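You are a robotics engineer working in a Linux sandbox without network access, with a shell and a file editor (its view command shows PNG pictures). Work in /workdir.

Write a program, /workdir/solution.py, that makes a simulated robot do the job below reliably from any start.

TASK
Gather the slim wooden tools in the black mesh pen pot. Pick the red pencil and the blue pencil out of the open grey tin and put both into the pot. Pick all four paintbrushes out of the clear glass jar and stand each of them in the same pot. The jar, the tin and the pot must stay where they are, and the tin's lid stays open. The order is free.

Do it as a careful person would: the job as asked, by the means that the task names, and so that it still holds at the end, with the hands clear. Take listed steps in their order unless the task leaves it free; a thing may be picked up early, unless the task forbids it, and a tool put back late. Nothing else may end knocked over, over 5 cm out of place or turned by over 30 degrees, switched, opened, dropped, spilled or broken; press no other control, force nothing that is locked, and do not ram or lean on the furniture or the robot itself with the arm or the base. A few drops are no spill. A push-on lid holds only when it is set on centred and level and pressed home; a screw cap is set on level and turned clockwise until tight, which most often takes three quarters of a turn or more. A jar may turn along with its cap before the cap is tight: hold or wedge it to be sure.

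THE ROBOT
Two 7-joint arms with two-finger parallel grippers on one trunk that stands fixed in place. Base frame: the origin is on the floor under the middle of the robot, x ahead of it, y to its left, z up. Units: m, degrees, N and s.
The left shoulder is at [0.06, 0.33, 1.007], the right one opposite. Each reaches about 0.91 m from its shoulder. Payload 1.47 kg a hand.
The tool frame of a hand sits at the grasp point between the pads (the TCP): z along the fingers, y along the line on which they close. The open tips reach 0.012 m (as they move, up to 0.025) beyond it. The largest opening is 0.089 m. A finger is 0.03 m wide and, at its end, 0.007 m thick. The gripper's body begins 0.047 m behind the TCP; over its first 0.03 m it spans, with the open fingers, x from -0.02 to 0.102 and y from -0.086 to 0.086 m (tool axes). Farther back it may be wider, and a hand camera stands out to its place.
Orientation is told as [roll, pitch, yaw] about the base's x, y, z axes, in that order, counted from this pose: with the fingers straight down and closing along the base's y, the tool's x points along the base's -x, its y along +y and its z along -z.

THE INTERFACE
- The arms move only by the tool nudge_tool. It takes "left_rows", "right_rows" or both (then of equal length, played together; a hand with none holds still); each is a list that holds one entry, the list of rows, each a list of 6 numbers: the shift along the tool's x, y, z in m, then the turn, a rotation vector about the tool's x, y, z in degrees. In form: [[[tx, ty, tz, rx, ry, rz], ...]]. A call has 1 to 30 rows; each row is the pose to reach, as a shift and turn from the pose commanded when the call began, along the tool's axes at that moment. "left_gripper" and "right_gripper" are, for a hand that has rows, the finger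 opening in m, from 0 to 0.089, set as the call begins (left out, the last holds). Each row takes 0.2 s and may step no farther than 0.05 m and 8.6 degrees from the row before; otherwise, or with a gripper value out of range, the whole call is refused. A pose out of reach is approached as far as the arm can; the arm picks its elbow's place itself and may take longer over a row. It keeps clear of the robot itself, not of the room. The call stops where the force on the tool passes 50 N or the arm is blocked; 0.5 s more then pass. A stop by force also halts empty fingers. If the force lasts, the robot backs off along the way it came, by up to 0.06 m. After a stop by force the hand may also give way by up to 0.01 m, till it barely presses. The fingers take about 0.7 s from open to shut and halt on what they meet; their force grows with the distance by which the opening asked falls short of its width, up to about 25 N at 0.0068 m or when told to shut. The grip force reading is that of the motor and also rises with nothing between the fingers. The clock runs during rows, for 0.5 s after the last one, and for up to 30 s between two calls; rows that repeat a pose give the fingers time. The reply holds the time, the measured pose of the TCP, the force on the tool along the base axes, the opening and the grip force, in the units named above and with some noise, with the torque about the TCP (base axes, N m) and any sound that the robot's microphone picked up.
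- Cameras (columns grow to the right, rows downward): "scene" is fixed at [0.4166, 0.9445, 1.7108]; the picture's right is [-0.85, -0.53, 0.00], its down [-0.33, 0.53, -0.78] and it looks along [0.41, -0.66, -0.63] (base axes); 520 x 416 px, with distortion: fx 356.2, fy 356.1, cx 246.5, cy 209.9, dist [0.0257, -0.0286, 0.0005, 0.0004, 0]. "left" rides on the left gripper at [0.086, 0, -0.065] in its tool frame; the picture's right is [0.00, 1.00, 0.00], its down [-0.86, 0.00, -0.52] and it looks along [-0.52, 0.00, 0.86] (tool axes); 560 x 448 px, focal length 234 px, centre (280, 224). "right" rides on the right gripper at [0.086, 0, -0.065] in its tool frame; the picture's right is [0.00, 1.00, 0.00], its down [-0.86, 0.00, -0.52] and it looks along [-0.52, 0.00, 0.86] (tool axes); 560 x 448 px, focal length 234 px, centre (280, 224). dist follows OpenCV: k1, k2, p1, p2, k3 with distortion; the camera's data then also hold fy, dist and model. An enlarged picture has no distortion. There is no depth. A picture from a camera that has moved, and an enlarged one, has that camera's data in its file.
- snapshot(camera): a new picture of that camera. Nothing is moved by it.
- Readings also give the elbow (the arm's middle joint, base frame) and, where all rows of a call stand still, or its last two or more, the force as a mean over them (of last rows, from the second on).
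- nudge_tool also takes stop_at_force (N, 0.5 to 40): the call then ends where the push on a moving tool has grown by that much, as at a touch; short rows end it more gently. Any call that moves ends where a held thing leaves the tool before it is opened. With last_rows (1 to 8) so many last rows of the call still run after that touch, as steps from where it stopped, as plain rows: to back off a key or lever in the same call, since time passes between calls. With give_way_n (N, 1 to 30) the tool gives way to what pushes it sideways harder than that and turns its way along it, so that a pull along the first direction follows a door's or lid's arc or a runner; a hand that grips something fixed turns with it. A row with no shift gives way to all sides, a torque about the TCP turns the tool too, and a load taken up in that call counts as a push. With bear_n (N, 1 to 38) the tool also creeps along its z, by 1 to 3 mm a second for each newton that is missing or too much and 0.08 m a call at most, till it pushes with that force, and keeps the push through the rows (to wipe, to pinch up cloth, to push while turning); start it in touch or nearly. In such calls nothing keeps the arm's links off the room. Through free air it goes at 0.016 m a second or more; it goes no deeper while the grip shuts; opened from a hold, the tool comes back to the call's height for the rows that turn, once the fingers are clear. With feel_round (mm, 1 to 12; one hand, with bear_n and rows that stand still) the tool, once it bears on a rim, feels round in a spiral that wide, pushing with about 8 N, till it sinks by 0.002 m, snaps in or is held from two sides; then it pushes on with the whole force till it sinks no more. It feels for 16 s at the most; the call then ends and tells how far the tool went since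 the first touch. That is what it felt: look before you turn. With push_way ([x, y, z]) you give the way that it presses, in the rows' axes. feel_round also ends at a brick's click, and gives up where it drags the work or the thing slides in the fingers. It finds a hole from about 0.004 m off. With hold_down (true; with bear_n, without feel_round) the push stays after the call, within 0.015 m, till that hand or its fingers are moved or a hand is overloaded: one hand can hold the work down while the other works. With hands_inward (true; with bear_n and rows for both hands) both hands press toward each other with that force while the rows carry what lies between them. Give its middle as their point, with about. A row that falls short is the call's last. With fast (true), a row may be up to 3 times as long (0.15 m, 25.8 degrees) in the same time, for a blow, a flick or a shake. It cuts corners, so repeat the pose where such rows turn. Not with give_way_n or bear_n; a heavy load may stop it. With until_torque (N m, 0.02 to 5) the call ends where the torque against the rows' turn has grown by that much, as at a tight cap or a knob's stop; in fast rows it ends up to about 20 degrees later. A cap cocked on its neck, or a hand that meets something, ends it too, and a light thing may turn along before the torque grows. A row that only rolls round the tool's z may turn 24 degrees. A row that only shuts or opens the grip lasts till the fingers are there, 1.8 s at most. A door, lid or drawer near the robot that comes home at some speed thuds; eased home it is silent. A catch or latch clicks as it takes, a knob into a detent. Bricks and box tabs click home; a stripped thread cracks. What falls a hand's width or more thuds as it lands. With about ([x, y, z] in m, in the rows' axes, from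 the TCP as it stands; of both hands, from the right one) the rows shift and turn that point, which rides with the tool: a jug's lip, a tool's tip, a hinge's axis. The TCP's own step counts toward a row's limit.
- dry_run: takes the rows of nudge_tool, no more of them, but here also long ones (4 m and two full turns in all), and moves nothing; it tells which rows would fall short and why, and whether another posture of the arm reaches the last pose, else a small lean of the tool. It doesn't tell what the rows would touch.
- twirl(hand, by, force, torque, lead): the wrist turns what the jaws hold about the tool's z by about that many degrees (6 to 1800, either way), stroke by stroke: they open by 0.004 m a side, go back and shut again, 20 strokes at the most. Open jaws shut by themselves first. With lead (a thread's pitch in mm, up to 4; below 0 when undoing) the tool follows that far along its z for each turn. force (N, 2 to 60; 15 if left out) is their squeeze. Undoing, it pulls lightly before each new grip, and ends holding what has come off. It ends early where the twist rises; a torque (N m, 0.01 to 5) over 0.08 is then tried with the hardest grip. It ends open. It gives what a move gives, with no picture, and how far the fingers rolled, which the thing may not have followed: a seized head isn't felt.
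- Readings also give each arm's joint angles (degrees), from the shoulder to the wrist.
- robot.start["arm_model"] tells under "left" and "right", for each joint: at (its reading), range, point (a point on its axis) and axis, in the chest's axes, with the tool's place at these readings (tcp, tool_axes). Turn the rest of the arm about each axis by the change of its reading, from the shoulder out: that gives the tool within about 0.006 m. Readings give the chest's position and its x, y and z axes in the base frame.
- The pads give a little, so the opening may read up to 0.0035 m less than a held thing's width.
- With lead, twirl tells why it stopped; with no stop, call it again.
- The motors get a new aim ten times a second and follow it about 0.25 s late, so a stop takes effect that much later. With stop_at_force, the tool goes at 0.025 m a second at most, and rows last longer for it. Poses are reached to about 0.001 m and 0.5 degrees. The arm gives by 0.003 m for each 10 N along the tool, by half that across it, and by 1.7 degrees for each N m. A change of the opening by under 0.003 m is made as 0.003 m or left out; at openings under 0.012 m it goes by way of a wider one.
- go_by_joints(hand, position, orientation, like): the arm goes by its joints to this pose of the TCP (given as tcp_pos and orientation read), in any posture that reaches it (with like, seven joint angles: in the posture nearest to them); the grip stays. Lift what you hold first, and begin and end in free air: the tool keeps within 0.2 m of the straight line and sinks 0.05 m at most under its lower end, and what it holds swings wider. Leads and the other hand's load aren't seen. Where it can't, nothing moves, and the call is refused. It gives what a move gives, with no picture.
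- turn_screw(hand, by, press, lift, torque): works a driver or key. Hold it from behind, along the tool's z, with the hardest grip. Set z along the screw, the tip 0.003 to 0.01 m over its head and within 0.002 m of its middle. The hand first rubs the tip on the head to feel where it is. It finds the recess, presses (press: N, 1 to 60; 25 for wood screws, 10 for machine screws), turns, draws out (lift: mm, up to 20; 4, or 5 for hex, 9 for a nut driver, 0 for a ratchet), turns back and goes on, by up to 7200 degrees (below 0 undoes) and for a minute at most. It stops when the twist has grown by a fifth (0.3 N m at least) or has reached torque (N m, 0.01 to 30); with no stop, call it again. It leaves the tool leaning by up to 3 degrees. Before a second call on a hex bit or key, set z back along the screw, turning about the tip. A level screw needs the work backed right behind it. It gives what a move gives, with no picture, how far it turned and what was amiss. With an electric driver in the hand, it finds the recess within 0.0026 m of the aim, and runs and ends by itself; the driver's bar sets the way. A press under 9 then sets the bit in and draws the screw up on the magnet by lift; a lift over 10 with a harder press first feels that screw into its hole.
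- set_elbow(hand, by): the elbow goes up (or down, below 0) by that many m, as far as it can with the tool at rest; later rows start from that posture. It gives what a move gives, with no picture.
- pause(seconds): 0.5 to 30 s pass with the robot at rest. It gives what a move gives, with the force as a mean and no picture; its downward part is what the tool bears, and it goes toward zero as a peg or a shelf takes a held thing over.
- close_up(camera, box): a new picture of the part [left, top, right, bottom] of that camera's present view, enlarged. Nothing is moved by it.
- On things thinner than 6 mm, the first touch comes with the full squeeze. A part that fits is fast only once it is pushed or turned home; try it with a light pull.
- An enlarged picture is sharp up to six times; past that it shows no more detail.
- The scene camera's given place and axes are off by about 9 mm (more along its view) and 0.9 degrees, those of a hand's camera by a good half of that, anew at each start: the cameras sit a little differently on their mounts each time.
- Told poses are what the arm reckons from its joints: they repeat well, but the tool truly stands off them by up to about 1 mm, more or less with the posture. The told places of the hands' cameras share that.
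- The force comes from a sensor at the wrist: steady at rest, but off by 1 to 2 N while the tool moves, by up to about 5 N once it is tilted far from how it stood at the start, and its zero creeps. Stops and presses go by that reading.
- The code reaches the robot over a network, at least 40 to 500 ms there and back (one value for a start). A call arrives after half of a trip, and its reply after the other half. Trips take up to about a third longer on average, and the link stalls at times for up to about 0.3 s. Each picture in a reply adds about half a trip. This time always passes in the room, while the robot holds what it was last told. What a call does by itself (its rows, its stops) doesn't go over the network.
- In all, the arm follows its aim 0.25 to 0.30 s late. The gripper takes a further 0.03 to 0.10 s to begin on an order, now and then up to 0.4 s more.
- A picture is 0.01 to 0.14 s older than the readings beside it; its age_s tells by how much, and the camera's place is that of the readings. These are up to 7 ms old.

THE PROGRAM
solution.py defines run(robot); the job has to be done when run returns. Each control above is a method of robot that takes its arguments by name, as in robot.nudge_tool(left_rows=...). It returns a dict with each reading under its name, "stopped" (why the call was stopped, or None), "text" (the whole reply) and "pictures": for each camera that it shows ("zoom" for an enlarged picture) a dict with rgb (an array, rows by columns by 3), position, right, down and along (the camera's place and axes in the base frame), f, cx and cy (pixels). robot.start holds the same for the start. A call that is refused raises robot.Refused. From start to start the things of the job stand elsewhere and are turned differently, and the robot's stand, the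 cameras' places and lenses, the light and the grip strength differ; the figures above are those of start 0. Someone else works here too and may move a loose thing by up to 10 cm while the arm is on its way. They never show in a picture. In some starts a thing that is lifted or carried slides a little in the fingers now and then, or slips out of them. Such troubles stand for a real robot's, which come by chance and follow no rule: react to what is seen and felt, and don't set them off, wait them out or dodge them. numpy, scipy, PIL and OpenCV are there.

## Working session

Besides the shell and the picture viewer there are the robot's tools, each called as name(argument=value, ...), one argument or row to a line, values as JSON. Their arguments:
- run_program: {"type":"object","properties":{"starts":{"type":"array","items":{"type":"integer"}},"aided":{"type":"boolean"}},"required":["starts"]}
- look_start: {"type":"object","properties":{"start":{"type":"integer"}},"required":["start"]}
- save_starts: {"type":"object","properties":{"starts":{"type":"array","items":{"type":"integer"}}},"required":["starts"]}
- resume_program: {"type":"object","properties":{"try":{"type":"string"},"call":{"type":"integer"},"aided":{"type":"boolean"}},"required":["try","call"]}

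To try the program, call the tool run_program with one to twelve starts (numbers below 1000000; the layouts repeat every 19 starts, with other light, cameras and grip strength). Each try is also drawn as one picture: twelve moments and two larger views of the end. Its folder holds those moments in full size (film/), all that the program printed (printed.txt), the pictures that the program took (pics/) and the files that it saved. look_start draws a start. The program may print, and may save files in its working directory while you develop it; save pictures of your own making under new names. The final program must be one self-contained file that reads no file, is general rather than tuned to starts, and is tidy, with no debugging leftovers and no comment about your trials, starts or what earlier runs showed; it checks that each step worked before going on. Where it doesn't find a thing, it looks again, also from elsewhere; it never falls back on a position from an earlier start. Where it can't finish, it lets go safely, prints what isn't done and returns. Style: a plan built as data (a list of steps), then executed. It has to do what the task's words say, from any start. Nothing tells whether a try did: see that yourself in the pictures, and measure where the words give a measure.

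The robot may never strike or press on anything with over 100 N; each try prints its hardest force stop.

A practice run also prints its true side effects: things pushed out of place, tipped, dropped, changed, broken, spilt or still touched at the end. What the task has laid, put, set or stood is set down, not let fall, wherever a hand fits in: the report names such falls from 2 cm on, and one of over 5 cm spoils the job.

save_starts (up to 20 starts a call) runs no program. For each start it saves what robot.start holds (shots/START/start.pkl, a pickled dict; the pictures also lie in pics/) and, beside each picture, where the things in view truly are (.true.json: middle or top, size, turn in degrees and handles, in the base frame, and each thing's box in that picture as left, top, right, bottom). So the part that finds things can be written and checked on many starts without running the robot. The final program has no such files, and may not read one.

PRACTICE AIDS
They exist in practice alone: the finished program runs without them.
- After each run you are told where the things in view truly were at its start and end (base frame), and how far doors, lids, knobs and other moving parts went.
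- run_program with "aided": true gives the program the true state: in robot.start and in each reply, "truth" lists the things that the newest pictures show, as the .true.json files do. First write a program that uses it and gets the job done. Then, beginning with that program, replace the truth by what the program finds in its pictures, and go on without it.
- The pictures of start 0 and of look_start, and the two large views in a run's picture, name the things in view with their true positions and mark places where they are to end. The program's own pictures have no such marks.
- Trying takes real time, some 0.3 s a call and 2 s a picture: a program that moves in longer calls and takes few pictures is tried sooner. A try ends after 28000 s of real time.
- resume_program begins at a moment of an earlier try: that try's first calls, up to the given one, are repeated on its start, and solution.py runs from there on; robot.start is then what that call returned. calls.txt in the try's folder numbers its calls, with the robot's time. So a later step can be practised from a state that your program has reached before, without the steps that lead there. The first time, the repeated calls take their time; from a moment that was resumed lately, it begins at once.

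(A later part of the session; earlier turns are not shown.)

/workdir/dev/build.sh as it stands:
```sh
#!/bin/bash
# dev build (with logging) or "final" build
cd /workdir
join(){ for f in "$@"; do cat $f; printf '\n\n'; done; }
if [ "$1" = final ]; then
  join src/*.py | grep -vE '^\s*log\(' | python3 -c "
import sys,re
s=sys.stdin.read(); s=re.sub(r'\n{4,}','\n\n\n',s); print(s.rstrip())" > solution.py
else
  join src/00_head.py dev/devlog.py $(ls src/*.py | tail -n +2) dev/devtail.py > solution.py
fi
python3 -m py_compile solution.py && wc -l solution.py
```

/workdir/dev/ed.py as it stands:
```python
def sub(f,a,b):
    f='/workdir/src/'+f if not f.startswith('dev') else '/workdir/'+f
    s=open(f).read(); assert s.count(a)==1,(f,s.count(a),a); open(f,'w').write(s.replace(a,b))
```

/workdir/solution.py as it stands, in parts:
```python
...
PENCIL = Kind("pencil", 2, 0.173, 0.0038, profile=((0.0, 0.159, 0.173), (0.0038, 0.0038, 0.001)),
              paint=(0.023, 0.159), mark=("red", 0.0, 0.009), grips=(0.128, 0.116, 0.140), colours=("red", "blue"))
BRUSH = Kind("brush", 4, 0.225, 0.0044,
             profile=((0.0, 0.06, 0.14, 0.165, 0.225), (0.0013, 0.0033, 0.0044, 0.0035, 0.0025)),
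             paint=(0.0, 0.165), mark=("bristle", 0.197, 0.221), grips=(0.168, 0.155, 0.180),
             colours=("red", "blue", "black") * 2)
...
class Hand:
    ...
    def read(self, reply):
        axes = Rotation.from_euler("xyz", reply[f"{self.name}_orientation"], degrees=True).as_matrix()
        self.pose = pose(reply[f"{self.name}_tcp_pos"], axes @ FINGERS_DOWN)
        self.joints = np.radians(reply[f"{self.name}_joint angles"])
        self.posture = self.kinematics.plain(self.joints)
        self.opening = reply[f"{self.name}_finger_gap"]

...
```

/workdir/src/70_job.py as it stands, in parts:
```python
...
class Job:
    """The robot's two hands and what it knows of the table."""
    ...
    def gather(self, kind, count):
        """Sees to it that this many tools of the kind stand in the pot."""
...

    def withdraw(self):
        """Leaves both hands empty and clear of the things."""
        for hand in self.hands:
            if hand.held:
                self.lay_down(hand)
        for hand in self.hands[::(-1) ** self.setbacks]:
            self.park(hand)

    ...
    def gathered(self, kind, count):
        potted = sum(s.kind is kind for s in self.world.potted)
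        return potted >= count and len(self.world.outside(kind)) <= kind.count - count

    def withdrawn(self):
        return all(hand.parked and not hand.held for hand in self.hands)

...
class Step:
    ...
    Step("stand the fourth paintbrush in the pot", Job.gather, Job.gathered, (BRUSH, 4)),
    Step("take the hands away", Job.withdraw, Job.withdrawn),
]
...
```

```bash
cd /workdir && python3 - <<'E'
exec(open('dev/ed.py').read())
sub('70_job.py','''    def withdraw(self):
''','''    def gather_rest(self):
        """Goes for whatever the last look into the pot showed to be lacking."""
        for kind in (PENCIL, BRUSH):
            if not self.gathered(kind, kind.count):
                self.gather(kind, kind.count)

    def withdraw(self):
''')
sub('70_job.py','''    def withdrawn(self):
''','''    def all_gathered(self):
        return all(self.gathered(kind, kind.count) for kind in (PENCIL, BRUSH))

    def withdrawn(self):
''')
sub('70_job.py','''    Step("take the hands away"''','''    Step("see all six tools stand in the pot", Job.gather_rest, Job.all_gathered),
    Step("take the hands away"''')
E
dev/build.sh final && python3 dev/unused.py; grep -nE 'log\(|truth|open\(|pickle|imwrite' solution.py; grep -n '#' solution.py | head -100; cp solution.py dev/sol_034_final.py
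```

```text
1957 solution.py
undefined []
long lines []
752:        return smooth(2.2 * np.log((self.rgb.astype(np.float32) + 8) / 263), 0.7)
1384:def into_the_open(world, stick):
1416:    shift = into_the_open(world, stick)
16:# ---------------------------------------------------------------- geometry
127:        self.low[3] = np.radians(26)   # the arm never stretches out fully
172:        near_limit[:, 5] = np.maximum(0, 0.55 - q[:, 5])   # a nearly straight wrist may flip over
184:# ---------------------------------------------------------------- the things and the room they take
200:    profile: tuple   # distances, and the radii there
201:    paint: tuple     # where the painted shaft begins and ends
202:    mark: tuple      # the material that tells its ends apart, and where that begins and ends
203:    grips: tuple     # good places to hold it
204:    colours: tuple   # each as often as it may occur
418:# ---------------------------------------------------------------- moving a hand
421:LEADS = [(0.0, 0.0), (0.03, 0.0), (0.07, 0.0), (0.03, 0.06), (0.11, 0.0), (0.07, 0.11),   # up, back
423:UPRIGHT, UNWOUND = np.radians([[-15, 0, 0, 78, 0, 80, 0], [-15, 10, 0, 68, 0, 80, 0]])   # joint angles
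424:WOUND_UP = np.radians(95)   # the first joint gets this far if the elbow goes round the shoulder, not over it
426:ARM_RAISES = (8, 14, 20)   # an arm that is stretched out can still turn up about its shoulder
441:        self.held = None       # the stick in the fingers, in the tool frame
442:        self.way_back = None   # while the hand is in among the things, the pose in which it is clear of them
549:        poses[:, 2, 3] += (least - np.abs(way[:, None] - way)).max(1)   # it climbs and sinks on slopes of one in one
575:            with contextlib.suppress(self.robot.Refused):   # a wound-up arm can still work
671:# ---------------------------------------------------------------- pictures
786:# ---------------------------------------------------------------- the table and the cameras' true mounts
880:# ---------------------------------------------------------------- finding the pot, the jar and the tin
1044:# ---------------------------------------------------------------- finding pencils and brushes
1059:        ridge = np.mean(inside, 0) - 0.4 * np.minimum(left, right) - 0.3 * (left + right)   # it may have one neighbour
1238:# ---------------------------------------------------------------- choosing grasps and places
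1241:PAD_WIDTH, PAD_SHORT = 0.032, 0.001       # the pads end this far short of the tips
1242:WIDE, SHUT, LOOSE = 0.015, 0.008, 0.022   # finger openings: round a tool, on it, and to let it go
1243:EMPTY = 0.002                             # shut fingers that read less than this hold nothing
1407:            rise = (radius - sin * (span - overlap)) / cos   # of the tips' lowest edge over the stick's axis
1420:    if around.tin is not None:   # the stick shows better than the wall where the wall cannot be
1424:    shape[shape[:, 2] > fingertip(0.0) - 0.012, 3] -= 0.002   # the very tips may touch a wall
1542:# ---------------------------------------------------------------- the job
1545:SURVEY = [(0.52, 0.20, 0, 0, 150), (0.60, 0.16, 0, 0, 90), (0.62, 0.24, 0, 25, 0),   # x, y, heading, tilt, spin
1548:LIES_FLAT = 0.6   # a pencil that fits the tin's floor worse than this leans on something
1549:ELSEWHERE = np.array([[0.03, 0.0, 0], [0.03, -0.24, 0], [0.22, -0.10, 0],   # where to search, from a tool's vessel:
1550:                      [0.03, -0.52, 0], [0.22, -0.38, 0], [0.08, 0.22, 0]])   # ahead, outward, up
1551:AWKWARD = 10   # the cost of a grasp from which on more room is made for it first
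1572:        self.lost = []        # tools that are not accounted for, where they last were
1573:        self.setbacks = 0     # in the present step
1574:        self.tried = []       # the grasp poses of the present step
1575:        self.failed_placings = 0   # with the present grip
1577:    # ---- looking
1698:    # ---- taking a tool
1709:        if world.in_jar(stick):   # seen from its end a brush shows poorly, but the jar's rim then shows well
1771:    # ---- standing it in the pot
1834:    # ---- the steps
1890:    # ---- the checks
1905:    # ---- doing a step
1956:        if not step.check(job, *step.arguments):   # a later step may have made up for it
```

run_program(
  starts=[120,121,122,123,124,125,126,127,128,129,130,131],
  aided=false,
)

```text
start 120: the program ran to its end; ended at 681 s after 286 calls; force stops 0; side effects: none; picture: runs/034_start120/film.png
truly, at the start (base frame, m): art brush middle [0.581, -0.28, 0.926], turned -72.0 degrees; pen pot top [0.546, -0.049, 0.804], turned -58.0 degrees; display stand middle [1.203, 0.555, 0.935], turned -90.0 degrees; art brush middle [0.592, -0.274, 0.926], turned -40.0 degrees; art brush middle [0.597, -0.257, 0.926], turned 7.0 degrees; art brush middle [0.59, -0.247, 0.924], turned 4.0 degrees; pencil middle [0.572, 0.22, 0.806], turned -90.0 degrees; pencil middle [0.538, 0.22, 0.806], turned -90.0 degrees; cash tin lid middle [0.656, 0.22, 0.924], turned to 105.0 degrees (shut 0.0, open 105.0); pen pot middle [0.546, -0.049, 0.849], turned -58.0 degrees; cash tin middle [0.572, 0.22, 0.829], turned -90.0 degrees
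truly, at the end (base frame, m): art brush middle [0.575, -0.031, 0.899], turned 3.0 degrees; pen pot top [0.546, -0.049, 0.804], turned -58.0 degrees; display stand middle [1.203, 0.555, 0.935], turned -90.0 degrees; art brush middle [0.576, -0.054, 0.898], turned 5.0 degrees; art brush middle [0.575, -0.063, 0.9], turned 3.0 degrees; art brush middle [0.572, -0.069, 0.903], turned -4.0 degrees; pencil middle [0.563, -0.049, 0.876], turned 9.0 degrees; pencil middle [0.561, -0.042, 0.876], turned 8.0 degrees; brush jar middle [0.575, -0.26, 0.875], turned -90.0 degrees; cash tin lid middle [0.656, 0.22, 0.924], turned to 105.0 degrees (shut 0.0, open 105.0); cash tin middle [0.572, 0.22, 0.829], turned -90.0 degrees
truly, parts that move: cash tin lid turns from 0 (shut) to 105 (open) degrees: 105 at the start, 105 to 105 on the way, 105 at the end; tag topper punch lever turns from 0 (shut) to 11 (open) degrees: -0 at the start, -0 to -0 on the way, -0 at the end

start 121: the program ran to its end; ended at 750 s after 287 calls; force stops 0; side effects: none; picture: runs/034_start121/film.png
truly, at the start (base frame, m): art brush middle [0.581, -0.23, 0.926], turned -72.0 degrees; pen pot top [0.631, -0.065, 0.804], turned -50.0 degrees; display stand middle [1.236, 0.654, 0.935], turned 91.0 degrees; art brush middle [0.592, -0.224, 0.926], turned -40.0 degrees; art brush middle [0.597, -0.207, 0.926], turned 7.0 degrees; art brush middle [0.59, -0.197, 0.924], turned 4.0 degrees; pencil middle [0.572, 0.27, 0.806], turned -90.0 degrees; pencil middle [0.538, 0.27, 0.806], turned -90.0 degrees; cash tin lid middle [0.656, 0.27, 0.924], turned to 105.0 degrees (shut 0.0, open 105.0); brush jar middle [0.575, -0.21, 0.875], turned -90.0 degrees; cash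 tin middle [0.572, 0.27, 0.829], turned -90.0 degrees; pen pot middle [0.631, -0.065, 0.849], turned -50.0 degrees
truly, at the end (base frame, m): art brush middle [0.661, -0.065, 0.898], turned 16.0 degrees; pen pot top [0.631, -0.065, 0.804], turned -50.0 degrees; display stand middle [1.236, 0.654, 0.935], turned 91.0 degrees; art brush middle [0.662, -0.073, 0.9], turned 11.0 degrees; art brush middle [0.654, -0.043, 0.899], turned 18.0 degrees; art brush middle [0.66, -0.081, 0.902], turned 5.0 degrees; pencil middle [0.647, -0.062, 0.876], turned 18.0 degrees; pencil middle [0.644, -0.055, 0.876], turned 17.0 degrees; cash tin lid middle [0.656, 0.27, 0.924], turned to 105.0 degrees (shut 0.0, open 105.0); brush jar middle [0.575, -0.21, 0.875], turned -90.0 degrees; cash tin middle [0.572, 0.27, 0.829], turned -90.0 degrees
truly, parts that move: cash tin lid turns from 0 (shut) to 105 (open) degrees: 105 at the start, 105 to 105 on the way, 105 at the end; tag topper punch lever turns from 0 (shut) to 11 (open) degrees: -0 at the start, -0 to -0 on the way, -0 at the end

start 122: the program ran to its end; ended at 835 s after 323 calls; force stops 0; side effects: none; picture: runs/034_start122/film.png
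truly, at the start (base frame, m): art brush middle [0.581, -0.23, 0.926], turned -72.0 degrees; pen pot top [0.699, 0.101, 0.804], turned -95.0 degrees; display stand middle [1.203, 0.605, 0.935], turned -90.0 degrees; art brush middle [0.592, -0.224, 0.926], turned -40.0 degrees; art brush middle [0.597, -0.207, 0.926], turned 7.0 degrees; art brush middle [0.59, -0.197, 0.924], turned 4.0 degrees; pencil middle [0.572, 0.27, 0.806], turned -90.0 degrees; pencil middle [0.538, 0.27, 0.806], turned -90.0 degrees; cash tin lid middle [0.656, 0.27, 0.924], turned to 105.0 degrees (shut 0.0, open 105.0); cash tin middle [0.572, 0.27, 0.829], turned -90.0 degrees; brush jar middle [0.575, -0.21, 0.875], turned -90.0 degrees; pen pot middle [0.699, 0.101, 0.849], turned -95.0 degrees
truly, at the end (base frame, m): art brush middle [0.727, 0.115, 0.897], turned 37.0 degrees; pen pot top [0.699, 0.101, 0.804], turned -94.0 degrees; display stand middle [1.203, 0.605, 0.935], turned -90.0 degrees; art brush middle [0.73, 0.107, 0.899], turned 33.0 degrees; art brush middle [0.712, 0.13, 0.9], turned 42.0 degrees; art brush middle [0.729, 0.089, 0.9], turned 2.0 degrees; pencil middle [0.713, 0.112, 0.877], turned 42.0 degrees; pencil middle [0.707, 0.119, 0.877], turned 39.0 degrees; cash tin lid middle [0.656, 0.27, 0.924], turned to 105.0 degrees (shut 0.0, open 105.0); brush jar middle [0.575, -0.21, 0.875], turned -90.0 degrees; cash tin middle [0.572, 0.27, 0.829], turned -90.0 degrees
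truly, parts that move: cash tin lid turns from 0 (shut) to 105 (open) degrees: 105 at the start, 105 to 105 on the way, 105 at the end; tag topper punch lever turns from 0 (shut) to 11 (open) degrees: -0 at the start, -0 to -0 on the way, -0 at the end
Setback in trying to stand the fourth paintbrush in the pot: the red brush did not go down into the pot
Setback in trying to stand the fourth paintbrush in the pot: the pot or the held tool has moved

start 123: the program ran to its end; ended at 675 s after 289 calls; force stops 0; side effects: none; picture: runs/034_start123/film.png
truly, at the start (base frame, m): art brush middle [0.681, -0.23, 0.926], turned -72.0 degrees; pen pot top [0.575, -0.178, 0.804], turned -170.0 degrees; display stand middle [1.334, 0.611, 0.935], turned -94.0 degrees; art brush middle [0.692, -0.224, 0.926], turned -40.0 degrees; art brush middle [0.697, -0.207, 0.926], turned 7.0 degrees; art brush middle [0.69, -0.197, 0.924], turned 4.0 degrees; pencil middle [0.672, 0.27, 0.806], turned -90.0 degrees; pencil middle [0.638, 0.27, 0.806], turned -90.0 degrees; pen pot middle [0.575, -0.178, 0.849], turned -170.0 degrees; brush jar middle [0.675, -0.21, 0.875], turned -90.0 degrees
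truly, at the end (base frame, m): art brush middle [0.603, -0.166, 0.899], turned 4.0 degrees; pen pot top [0.575, -0.178, 0.804], turned -170.0 degrees; display stand middle [1.334, 0.611, 0.935], turned -94.0 degrees; art brush middle [0.605, -0.187, 0.898], turned -1.0 degrees; art brush middle [0.6, -0.158, 0.9], turned 7.0 degrees; art brush middle [0.603, -0.195, 0.9], turned -3.0 degrees; pencil middle [0.591, -0.174, 0.876], turned 3.0 degrees; pencil middle [0.591, -0.181, 0.876], turned 3.0 degrees
truly, parts that move: cash tin lid turns from 0 (shut) to 105 (open) degrees: 105 at the start, 105 to 105 on the way, 105 at the end; tag topper punch lever turns from 0 (shut) to 11 (open) degrees: -0 at the start, -0 to -0 on the way, -0 at the end

start 124: the program ran to its end; ended at 793 s after 331 calls; force stops 0; side effects: none; picture: runs/034_start124/film.png
truly, at the start (base frame, m): art brush middle [0.631, -0.23, 0.926], turned -72.0 degrees; pen pot top [0.747, 0.133, 0.804], turned 175.0 degrees; display stand middle [1.251, 0.586, 0.935], turned -109.0 degrees; art brush middle [0.642, -0.224, 0.926], turned -40.0 degrees; art brush middle [0.647, -0.207, 0.926], turned 7.0 degrees; art brush middle [0.64, -0.197, 0.924], turned 4.0 degrees; pencil middle [0.622, 0.27, 0.806], turned -90.0 degrees; pencil middle [0.588, 0.27, 0.806], turned -90.0 degrees; cash tin lid middle [0.706, 0.27, 0.924], turned to 105.0 degrees (shut 0.0, open 105.0); cash tin middle [0.622, 0.27, 0.829], turned -90.0 degrees
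truly, at the end (base frame, m): art brush middle [0.775, 0.151, 0.901], turned -5.0 degrees; pen pot top [0.747, 0.133, 0.804], turned 175.0 degrees; display stand middle [1.251, 0.586, 0.935], turned -109.0 degrees; art brush middle [0.772, 0.112, 0.901], turned -8.0 degrees; art brush middle [0.778, 0.142, 0.899], turned -5.0 degrees; art brush middle [0.777, 0.134, 0.898], turned -11.0 degrees; pencil middle [0.763, 0.13, 0.876], turned -12.0 degrees; pencil middle [0.761, 0.121, 0.877], turned -10.0 degrees; cash tin lid middle [0.706, 0.27, 0.924], turned to 105.0 degrees (shut 0.0, open 105.0); brush jar middle [0.625, -0.21, 0.875], turned -90.0 degrees; cash tin middle [0.622, 0.27, 0.829], turned -90.0 degrees
truly, parts that move: cash tin lid turns from 0 (shut) to 105 (open) degrees: 105 at the start, 105 to 105 on the way, 105 at the end; tag topper punch lever turns from 0 (shut) to 11 (open) degrees: -0 at the start, -0 to -0 on the way, -0 at the end
Setback in trying to put the first pencil into the pot: the left hand did not get there (stopped in row 4 (left hand): the held thing left the tool; the commanded pose is now the measured one)

start 125: the program ran to its end; ended at 691 s after 289 calls; force stops 0; side effects: none; picture: runs/034_start125/film.png
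truly, at the start (base frame, m): art brush middle [0.581, -0.23, 0.926], turned -72.0 degrees; pen pot top [0.547, 0.039, 0.804], turned -68.0 degrees; display stand middle [1.169, 0.624, 0.935], turned 92.0 degrees; art brush middle [0.592, -0.224, 0.926], turned -40.0 degrees; art brush middle [0.597, -0.207, 0.926], turned 7.0 degrees; art brush middle [0.59, -0.197, 0.924], turned 4.0 degrees; pencil middle [0.572, 0.27, 0.806], turned -90.0 degrees; pencil middle [0.538, 0.27, 0.806], turned -90.0 degrees; pen pot middle [0.547, 0.039, 0.849], turned -68.0 degrees; cash tin lid middle [0.656, 0.27, 0.924], turned to 105.0 degrees (shut 0.0, open 105.0); cash tin middle [0.572, 0.27, 0.829], turned -90.0 degrees; brush jar middle [0.575, -0.21, 0.875], turned -90.0 degrees
truly, at the end (base frame, m): art brush middle [0.576, 0.05, 0.897], turned 7.0 degrees; pen pot top [0.547, 0.039, 0.804], turned -68.0 degrees; display stand middle [1.169, 0.624, 0.935], turned 92.0 degrees; art brush middle [0.573, 0.057, 0.898], turned 10.0 degrees; art brush middle [0.568, 0.065, 0.901], turned 18.0 degrees; art brush middle [0.576, 0.026, 0.9], turned 2.0 degrees; pencil middle [0.563, 0.04, 0.876], turned 6.0 degrees; pencil middle [0.564, 0.033, 0.876], turned 6.0 degrees; cash tin lid middle [0.656, 0.27, 0.924], turned to 105.0 degrees (shut 0.0, open 105.0); brush jar middle [0.575, -0.21, 0.875], turned -90.0 degrees; cash tin middle [0.572, 0.27, 0.829], turned -90.0 degrees
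truly, parts that move: cash tin lid turns from 0 (shut) to 105 (open) degrees: 105 at the start, 105 to 105 on the way, 105 at the end; tag topper punch lever turns from 0 (shut) to 11 (open) degrees: -0 at the start, -0 to -0 on the way, -0 at the end

start 126: the program ran to its end; ended at 1611 s after 608 calls; force stops 0; side effects: none; picture: runs/034_start126/film.png
truly, at the start (base frame, m): art brush middle [0.631, -0.23, 0.926], turned -72.0 degrees; pen pot top [0.696, -0.087, 0.804], turned 100.0 degrees; display stand middle [1.253, 0.605, 0.935], turned -90.0 degrees; art brush middle [0.642, -0.224, 0.926], turned -40.0 degrees; art brush middle [0.647, -0.207, 0.926], turned 7.0 degrees; art brush middle [0.64, -0.197, 0.924], turned 4.0 degrees; pencil middle [0.622, 0.27, 0.806], turned -90.0 degrees; pencil middle [0.588, 0.27, 0.806], turned -90.0 degrees
truly, at the end (base frame, m): art brush middle [0.71, -0.114, 0.897], turned -57.0 degrees; pen pot top [0.696, -0.087, 0.804], turned 100.0 degrees; display stand middle [1.253, 0.605, 0.935], turned -90.0 degrees; art brush middle [0.721, -0.105, 0.898], turned -56.0 degrees; art brush middle [0.701, -0.118, 0.898], turned -57.0 degrees; art brush middle [0.727, -0.099, 0.9], turned -52.0 degrees; pencil middle [0.707, -0.099, 0.876], turned -53.0 degrees; pencil middle [0.689, -0.109, 0.879], turned -61.0 degrees; cash tin lid middle [0.706, 0.27, 0.924], turned to 105.0 degrees (shut 0.0, open 105.0); brush jar middle [0.625, -0.21, 0.875], turned -90.0 degrees; cash tin middle [0.622, 0.27, 0.829], turned -90.0 degrees
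truly, parts that move: cash tin lid turns from 0 (shut) to 105 (open) degrees: 105 at the start, 105 to 105 on the way, 105 at the end; tag topper punch lever turns from 0 (shut) to 11 (open) degrees: -0 at the start, -0 to -0 on the way, -0 at the end
Setback in trying to put the second pencil into the pot: the red pencil has been moved
Setback in trying to put the second pencil into the pot: there is no clear way for the left hand
Setback in trying to put the second pencil into the pot: there is no clear way for the left hand
Setback in trying to put the second pencil into the pot: there is no clear way for the left hand
Setback in trying to put the second pencil into the pot: there is no clear way for the left hand
Setback in trying to put the second pencil into the pot: there is no clear way for the left hand
Setback in trying to put the second pencil into the pot: there is no clear way for the left hand
Setback in trying to put the second pencil into the pot: there is no clear way for the left hand
Setback in trying to put the second pencil into the pot: there is no clear way for the left hand
Setback in trying to put the second pencil into the pot: there is no clear way for the left hand
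Setback in trying to put the second pencil into the pot: there is no clear way for the left hand
Setback in trying to put the second pencil into the pot: there is no clear way for the left hand
Setback in trying to put the second pencil into the pot: there is no clear way for the left hand
Setback in trying to put the second pencil into the pot: there is no clear way for the left hand
Setback in trying to put the second pencil into the pot: there was no room to take the red pencil
Setback in trying to put the second pencil into the pot: there was no room to take the red pencil

start 127: the program ran to its end; ended at 749 s after 281 calls; force stops 0; side effects: none; picture: runs/034_start127/film.png
truly, at the start (base frame, m): art brush middle [0.631, -0.28, 0.926], turned -72.0 degrees; pen pot top [0.547, -0.095, 0.804], turned -77.0 degrees; display stand middle [1.253, 0.555, 0.935], turned -90.0 degrees; art brush middle [0.642, -0.274, 0.926], turned -40.0 degrees; art brush middle [0.647, -0.257, 0.926], turned 7.0 degrees; art brush middle [0.64, -0.247, 0.924], turned 4.0 degrees; pencil middle [0.622, 0.22, 0.806], turned -90.0 degrees; pencil middle [0.588, 0.22, 0.806], turned -90.0 degrees; cash tin lid middle [0.706, 0.22, 0.924], turned to 105.0 degrees (shut 0.0, open 105.0); pen pot middle [0.547, -0.095, 0.849], turned -77.0 degrees
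truly, at the end (base frame, m): art brush middle [0.577, -0.095, 0.898], turned 13.0 degrees; pen pot top [0.547, -0.095, 0.804], turned -77.0 degrees; display stand middle [1.253, 0.555, 0.935], turned -90.0 degrees; art brush middle [0.571, -0.071, 0.9], turned 11.0 degrees; art brush middle [0.578, -0.103, 0.899], turned 9.0 degrees; art brush middle [0.577, -0.11, 0.901], turned 4.0 degrees; pencil middle [0.562, -0.091, 0.876], turned 15.0 degrees; pencil middle [0.561, -0.082, 0.877], turned 12.0 degrees; brush jar middle [0.625, -0.26, 0.875], turned -90.0 degrees; cash tin lid middle [0.706, 0.22, 0.924], turned to 105.0 degrees (shut 0.0, open 105.0)
truly, parts that move: cash tin lid turns from 0 (shut) to 105 (open) degrees: 105 at the start, 105 to 105 on the way, 105 at the end; tag topper punch lever turns from 0 (shut) to 11 (open) degrees: -0 at the start, -0 to -0 on the way, -0 at the end

start 128: the program ran to its end; ended at 1049 s after 390 calls; force stops 0; side effects: none; picture: runs/034_start128/film.png
truly, at the start (base frame, m): art brush middle [0.681, -0.18, 0.926], turned -72.0 degrees; pen pot top [0.741, 0.126, 0.804], turned 138.0 degrees; display stand middle [1.309, 0.63, 0.935], turned -86.0 degrees; art brush middle [0.692, -0.174, 0.926], turned -40.0 degrees; art brush middle [0.697, -0.157, 0.926], turned 7.0 degrees; art brush middle [0.69, -0.147, 0.924], turned 4.0 degrees; pencil middle [0.672, 0.32, 0.806], turned -90.0 degrees; pencil middle [0.638, 0.32, 0.806], turned -90.0 degrees; brush jar middle [0.675, -0.16, 0.875], turned -90.0 degrees
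truly, at the end (base frame, m): art brush middle [0.771, 0.129, 0.896], turned 10.0 degrees; pen pot top [0.741, 0.126, 0.804], turned 138.0 degrees; display stand middle [1.309, 0.63, 0.935], turned -86.0 degrees; art brush middle [0.716, 0.146, 0.898], turned 118.0 degrees; art brush middle [0.768, 0.106, 0.901], turned -2.0 degrees; art brush middle [0.764, 0.151, 0.901], turned 12.0 degrees; pencil middle [0.756, 0.133, 0.876], turned 13.0 degrees; pencil middle [0.754, 0.14, 0.877], turned 12.0 degrees; cash tin lid middle [0.756, 0.32, 0.924], turned to 105.0 degrees (shut 0.0, open 105.0)
truly, parts that move: cash tin lid turns from 0 (shut) to 105 (open) degrees: 105 at the start, 105 to 105 on the way, 105 at the end; tag topper punch lever turns from 0 (shut) to 11 (open) degrees: -0 at the start, -0 to -0 on the way, -0 at the end
Setback in trying to put the first pencil into the pot: the left hand did not get there (stopped in row 4 (left hand): the held thing left the tool; the commanded pose is now the measured one)
Setback in trying to put the first pencil into the pot: the left hand did not get there (stopped in row 7 (left hand): the held thing left the tool; the commanded pose is now the measured one)
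Setback in trying to put the second pencil into the pot: the red pencil has been moved
Setback in trying to put the second pencil into the pot: there was no room to take the red pencil

start 129: the program ran to its end; ended at 743 s after 288 calls; force stops 0; side effects: none; picture: runs/034_start129/film.png
truly, at the start (base frame, m): art brush middle [0.631, -0.23, 0.926], turned -72.0 degrees; pen pot top [0.628, 0.108, 0.804], turned 155.0 degrees; display stand middle [1.253, 0.605, 0.935], turned -90.0 degrees; art brush middle [0.642, -0.224, 0.926], turned -40.0 degrees; art brush middle [0.647, -0.207, 0.926], turned 7.0 degrees; art brush middle [0.64, -0.197, 0.924], turned 4.0 degrees; pencil middle [0.622, 0.27, 0.806], turned -90.0 degrees; pencil middle [0.588, 0.27, 0.806], turned -90.0 degrees; pen pot middle [0.628, 0.108, 0.849], turned 155.0 degrees; cash tin lid middle [0.706, 0.27, 0.924], turned to 105.0 degrees (shut 0.0, open 105.0)
truly, at the end (base frame, m): art brush middle [0.655, 0.125, 0.898], turned 12.0 degrees; pen pot top [0.628, 0.108, 0.804], turned 155.0 degrees; display stand middle [1.253, 0.605, 0.935], turned -90.0 degrees; art brush middle [0.658, 0.104, 0.899], turned 9.0 degrees; art brush middle [0.659, 0.094, 0.9], turned 8.0 degrees; art brush middle [0.65, 0.133, 0.9], turned 16.0 degrees; pencil middle [0.645, 0.107, 0.876], turned 12.0 degrees; pencil middle [0.642, 0.114, 0.876], turned 12.0 degrees; cash tin lid middle [0.706, 0.27, 0.924], turned to 105.0 degrees (shut 0.0, open 105.0); brush jar middle [0.625, -0.21, 0.875], turned -90.0 degrees; cash tin middle [0.622, 0.27, 0.829], turned -90.0 degrees
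truly, parts that move: cash tin lid turns from 0 (shut) to 105 (open) degrees: 105 at the start, 105 to 105 on the way, 105 at the end; tag topper punch lever turns from 0 (shut) to 11 (open) degrees: -0 at the start, -0 to -0 on the way, -0 at the end

start 130: the program ran to its end; ended at 774 s after 277 calls; force stops 0; side effects: none; picture: runs/034_start130/film.png
truly, at the start (base frame, m): art brush middle [0.581, -0.18, 0.926], turned -72.0 degrees; pen pot top [0.524, -0.017, 0.804], turned -73.0 degrees; display stand middle [1.167, 0.635, 0.935], turned 89.0 degrees; art brush middle [0.592, -0.174, 0.926], turned -40.0 degrees; art brush middle [0.597, -0.157, 0.926], turned 7.0 degrees; art brush middle [0.59, -0.147, 0.924], turned 4.0 degrees; pencil middle [0.572, 0.32, 0.806], turned -90.0 degrees; pencil middle [0.538, 0.32, 0.806], turned -90.0 degrees; pen pot middle [0.524, -0.017, 0.849], turned -73.0 degrees; cash tin lid middle [0.656, 0.32, 0.924], turned to 105.0 degrees (shut 0.0, open 105.0); brush jar middle [0.575, -0.16, 0.875], turned -90.0 degrees; cash tin middle [0.572, 0.32, 0.829], turned -90.0 degrees
truly, at the end (base frame, m): art brush middle [0.554, -0.01, 0.896], turned 14.0 degrees; pen pot top [0.524, -0.017, 0.804], turned -73.0 degrees; display stand middle [1.167, 0.635, 0.935], turned 89.0 degrees; art brush middle [0.554, -0.018, 0.898], turned 8.0 degrees; art brush middle [0.554, -0.027, 0.899], turned 6.0 degrees; art brush middle [0.552, -0.034, 0.902], turned -2.0 degrees; pencil middle [0.538, -0.007, 0.876], turned 18.0 degrees; pencil middle [0.536, 0.001, 0.878], turned 15.0 degrees; cash tin lid middle [0.656, 0.32, 0.924], turned to 105.0 degrees (shut 0.0, open 105.0);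 cash tin middle [0.572, 0.32, 0.829], turned -90.0 degrees
truly, parts that move: cash tin lid turns from 0 (shut) to 105 (open) degrees: 105 at the start, 105 to 105 on the way, 105 at the end; tag topper punch lever turns from 0 (shut) to 11 (open) degrees: -0 at the start, -0 to -0 on the way, -0 at the end

start 131: the program ran to its end; ended at 739 s after 290 calls; force stops 0; side effects: none; picture: runs/034_start131/film.png
truly, at the start (base frame, m): art brush middle [0.581, -0.23, 0.926], turned -72.0 degrees; pen pot top [0.612, -0.044, 0.804], turned -100.0 degrees; display stand middle [1.203, 0.605, 0.935], turned -90.0 degrees; art brush middle [0.592, -0.224, 0.926], turned -40.0 degrees; art brush middle [0.597, -0.207, 0.926], turned 7.0 degrees; art brush middle [0.59, -0.197, 0.924], turned 4.0 degrees; pencil middle [0.572, 0.27, 0.806], turned -90.0 degrees; pencil middle [0.538, 0.27, 0.806], turned -90.0 degrees; cash tin lid middle [0.656, 0.27, 0.924], turned to 105.0 degrees (shut 0.0, open 105.0); cash tin middle [0.572, 0.27, 0.829], turned -90.0 degrees
truly, at the end (base frame, m): art brush middle [0.641, -0.032, 0.897], turned 5.0 degrees; pen pot top [0.612, -0.044, 0.804], turned -100.0 degrees; display stand middle [1.203, 0.605, 0.935], turned -90.0 degrees; art brush middle [0.638, -0.025, 0.899], turned 8.0 degrees; art brush middle [0.641, -0.055, 0.899], turned 3.0 degrees; art brush middle [0.639, -0.064, 0.902], turned -6.0 degrees; pencil middle [0.629, -0.049, 0.876], turned 5.0 degrees; pencil middle [0.628, -0.041, 0.876], turned 5.0 degrees; cash tin lid middle [0.656, 0.27, 0.924], turned to 105.0 degrees (shut 0.0, open 105.0); brush jar middle [0.575, -0.21, 0.875], turned -90.0 degrees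; cash tin middle [0.572, 0.27, 0.829], turned -90.0 degrees
truly, parts that move: cash tin lid turns from 0 (shut) to 105 (open) degrees: 105 at the start, 105 to 105 on the way, 105 at the end; tag topper punch lever turns from 0 (shut) to 11 (open) degrees: -0 at the start, -0 to -0 on the way, -0 at the end
```

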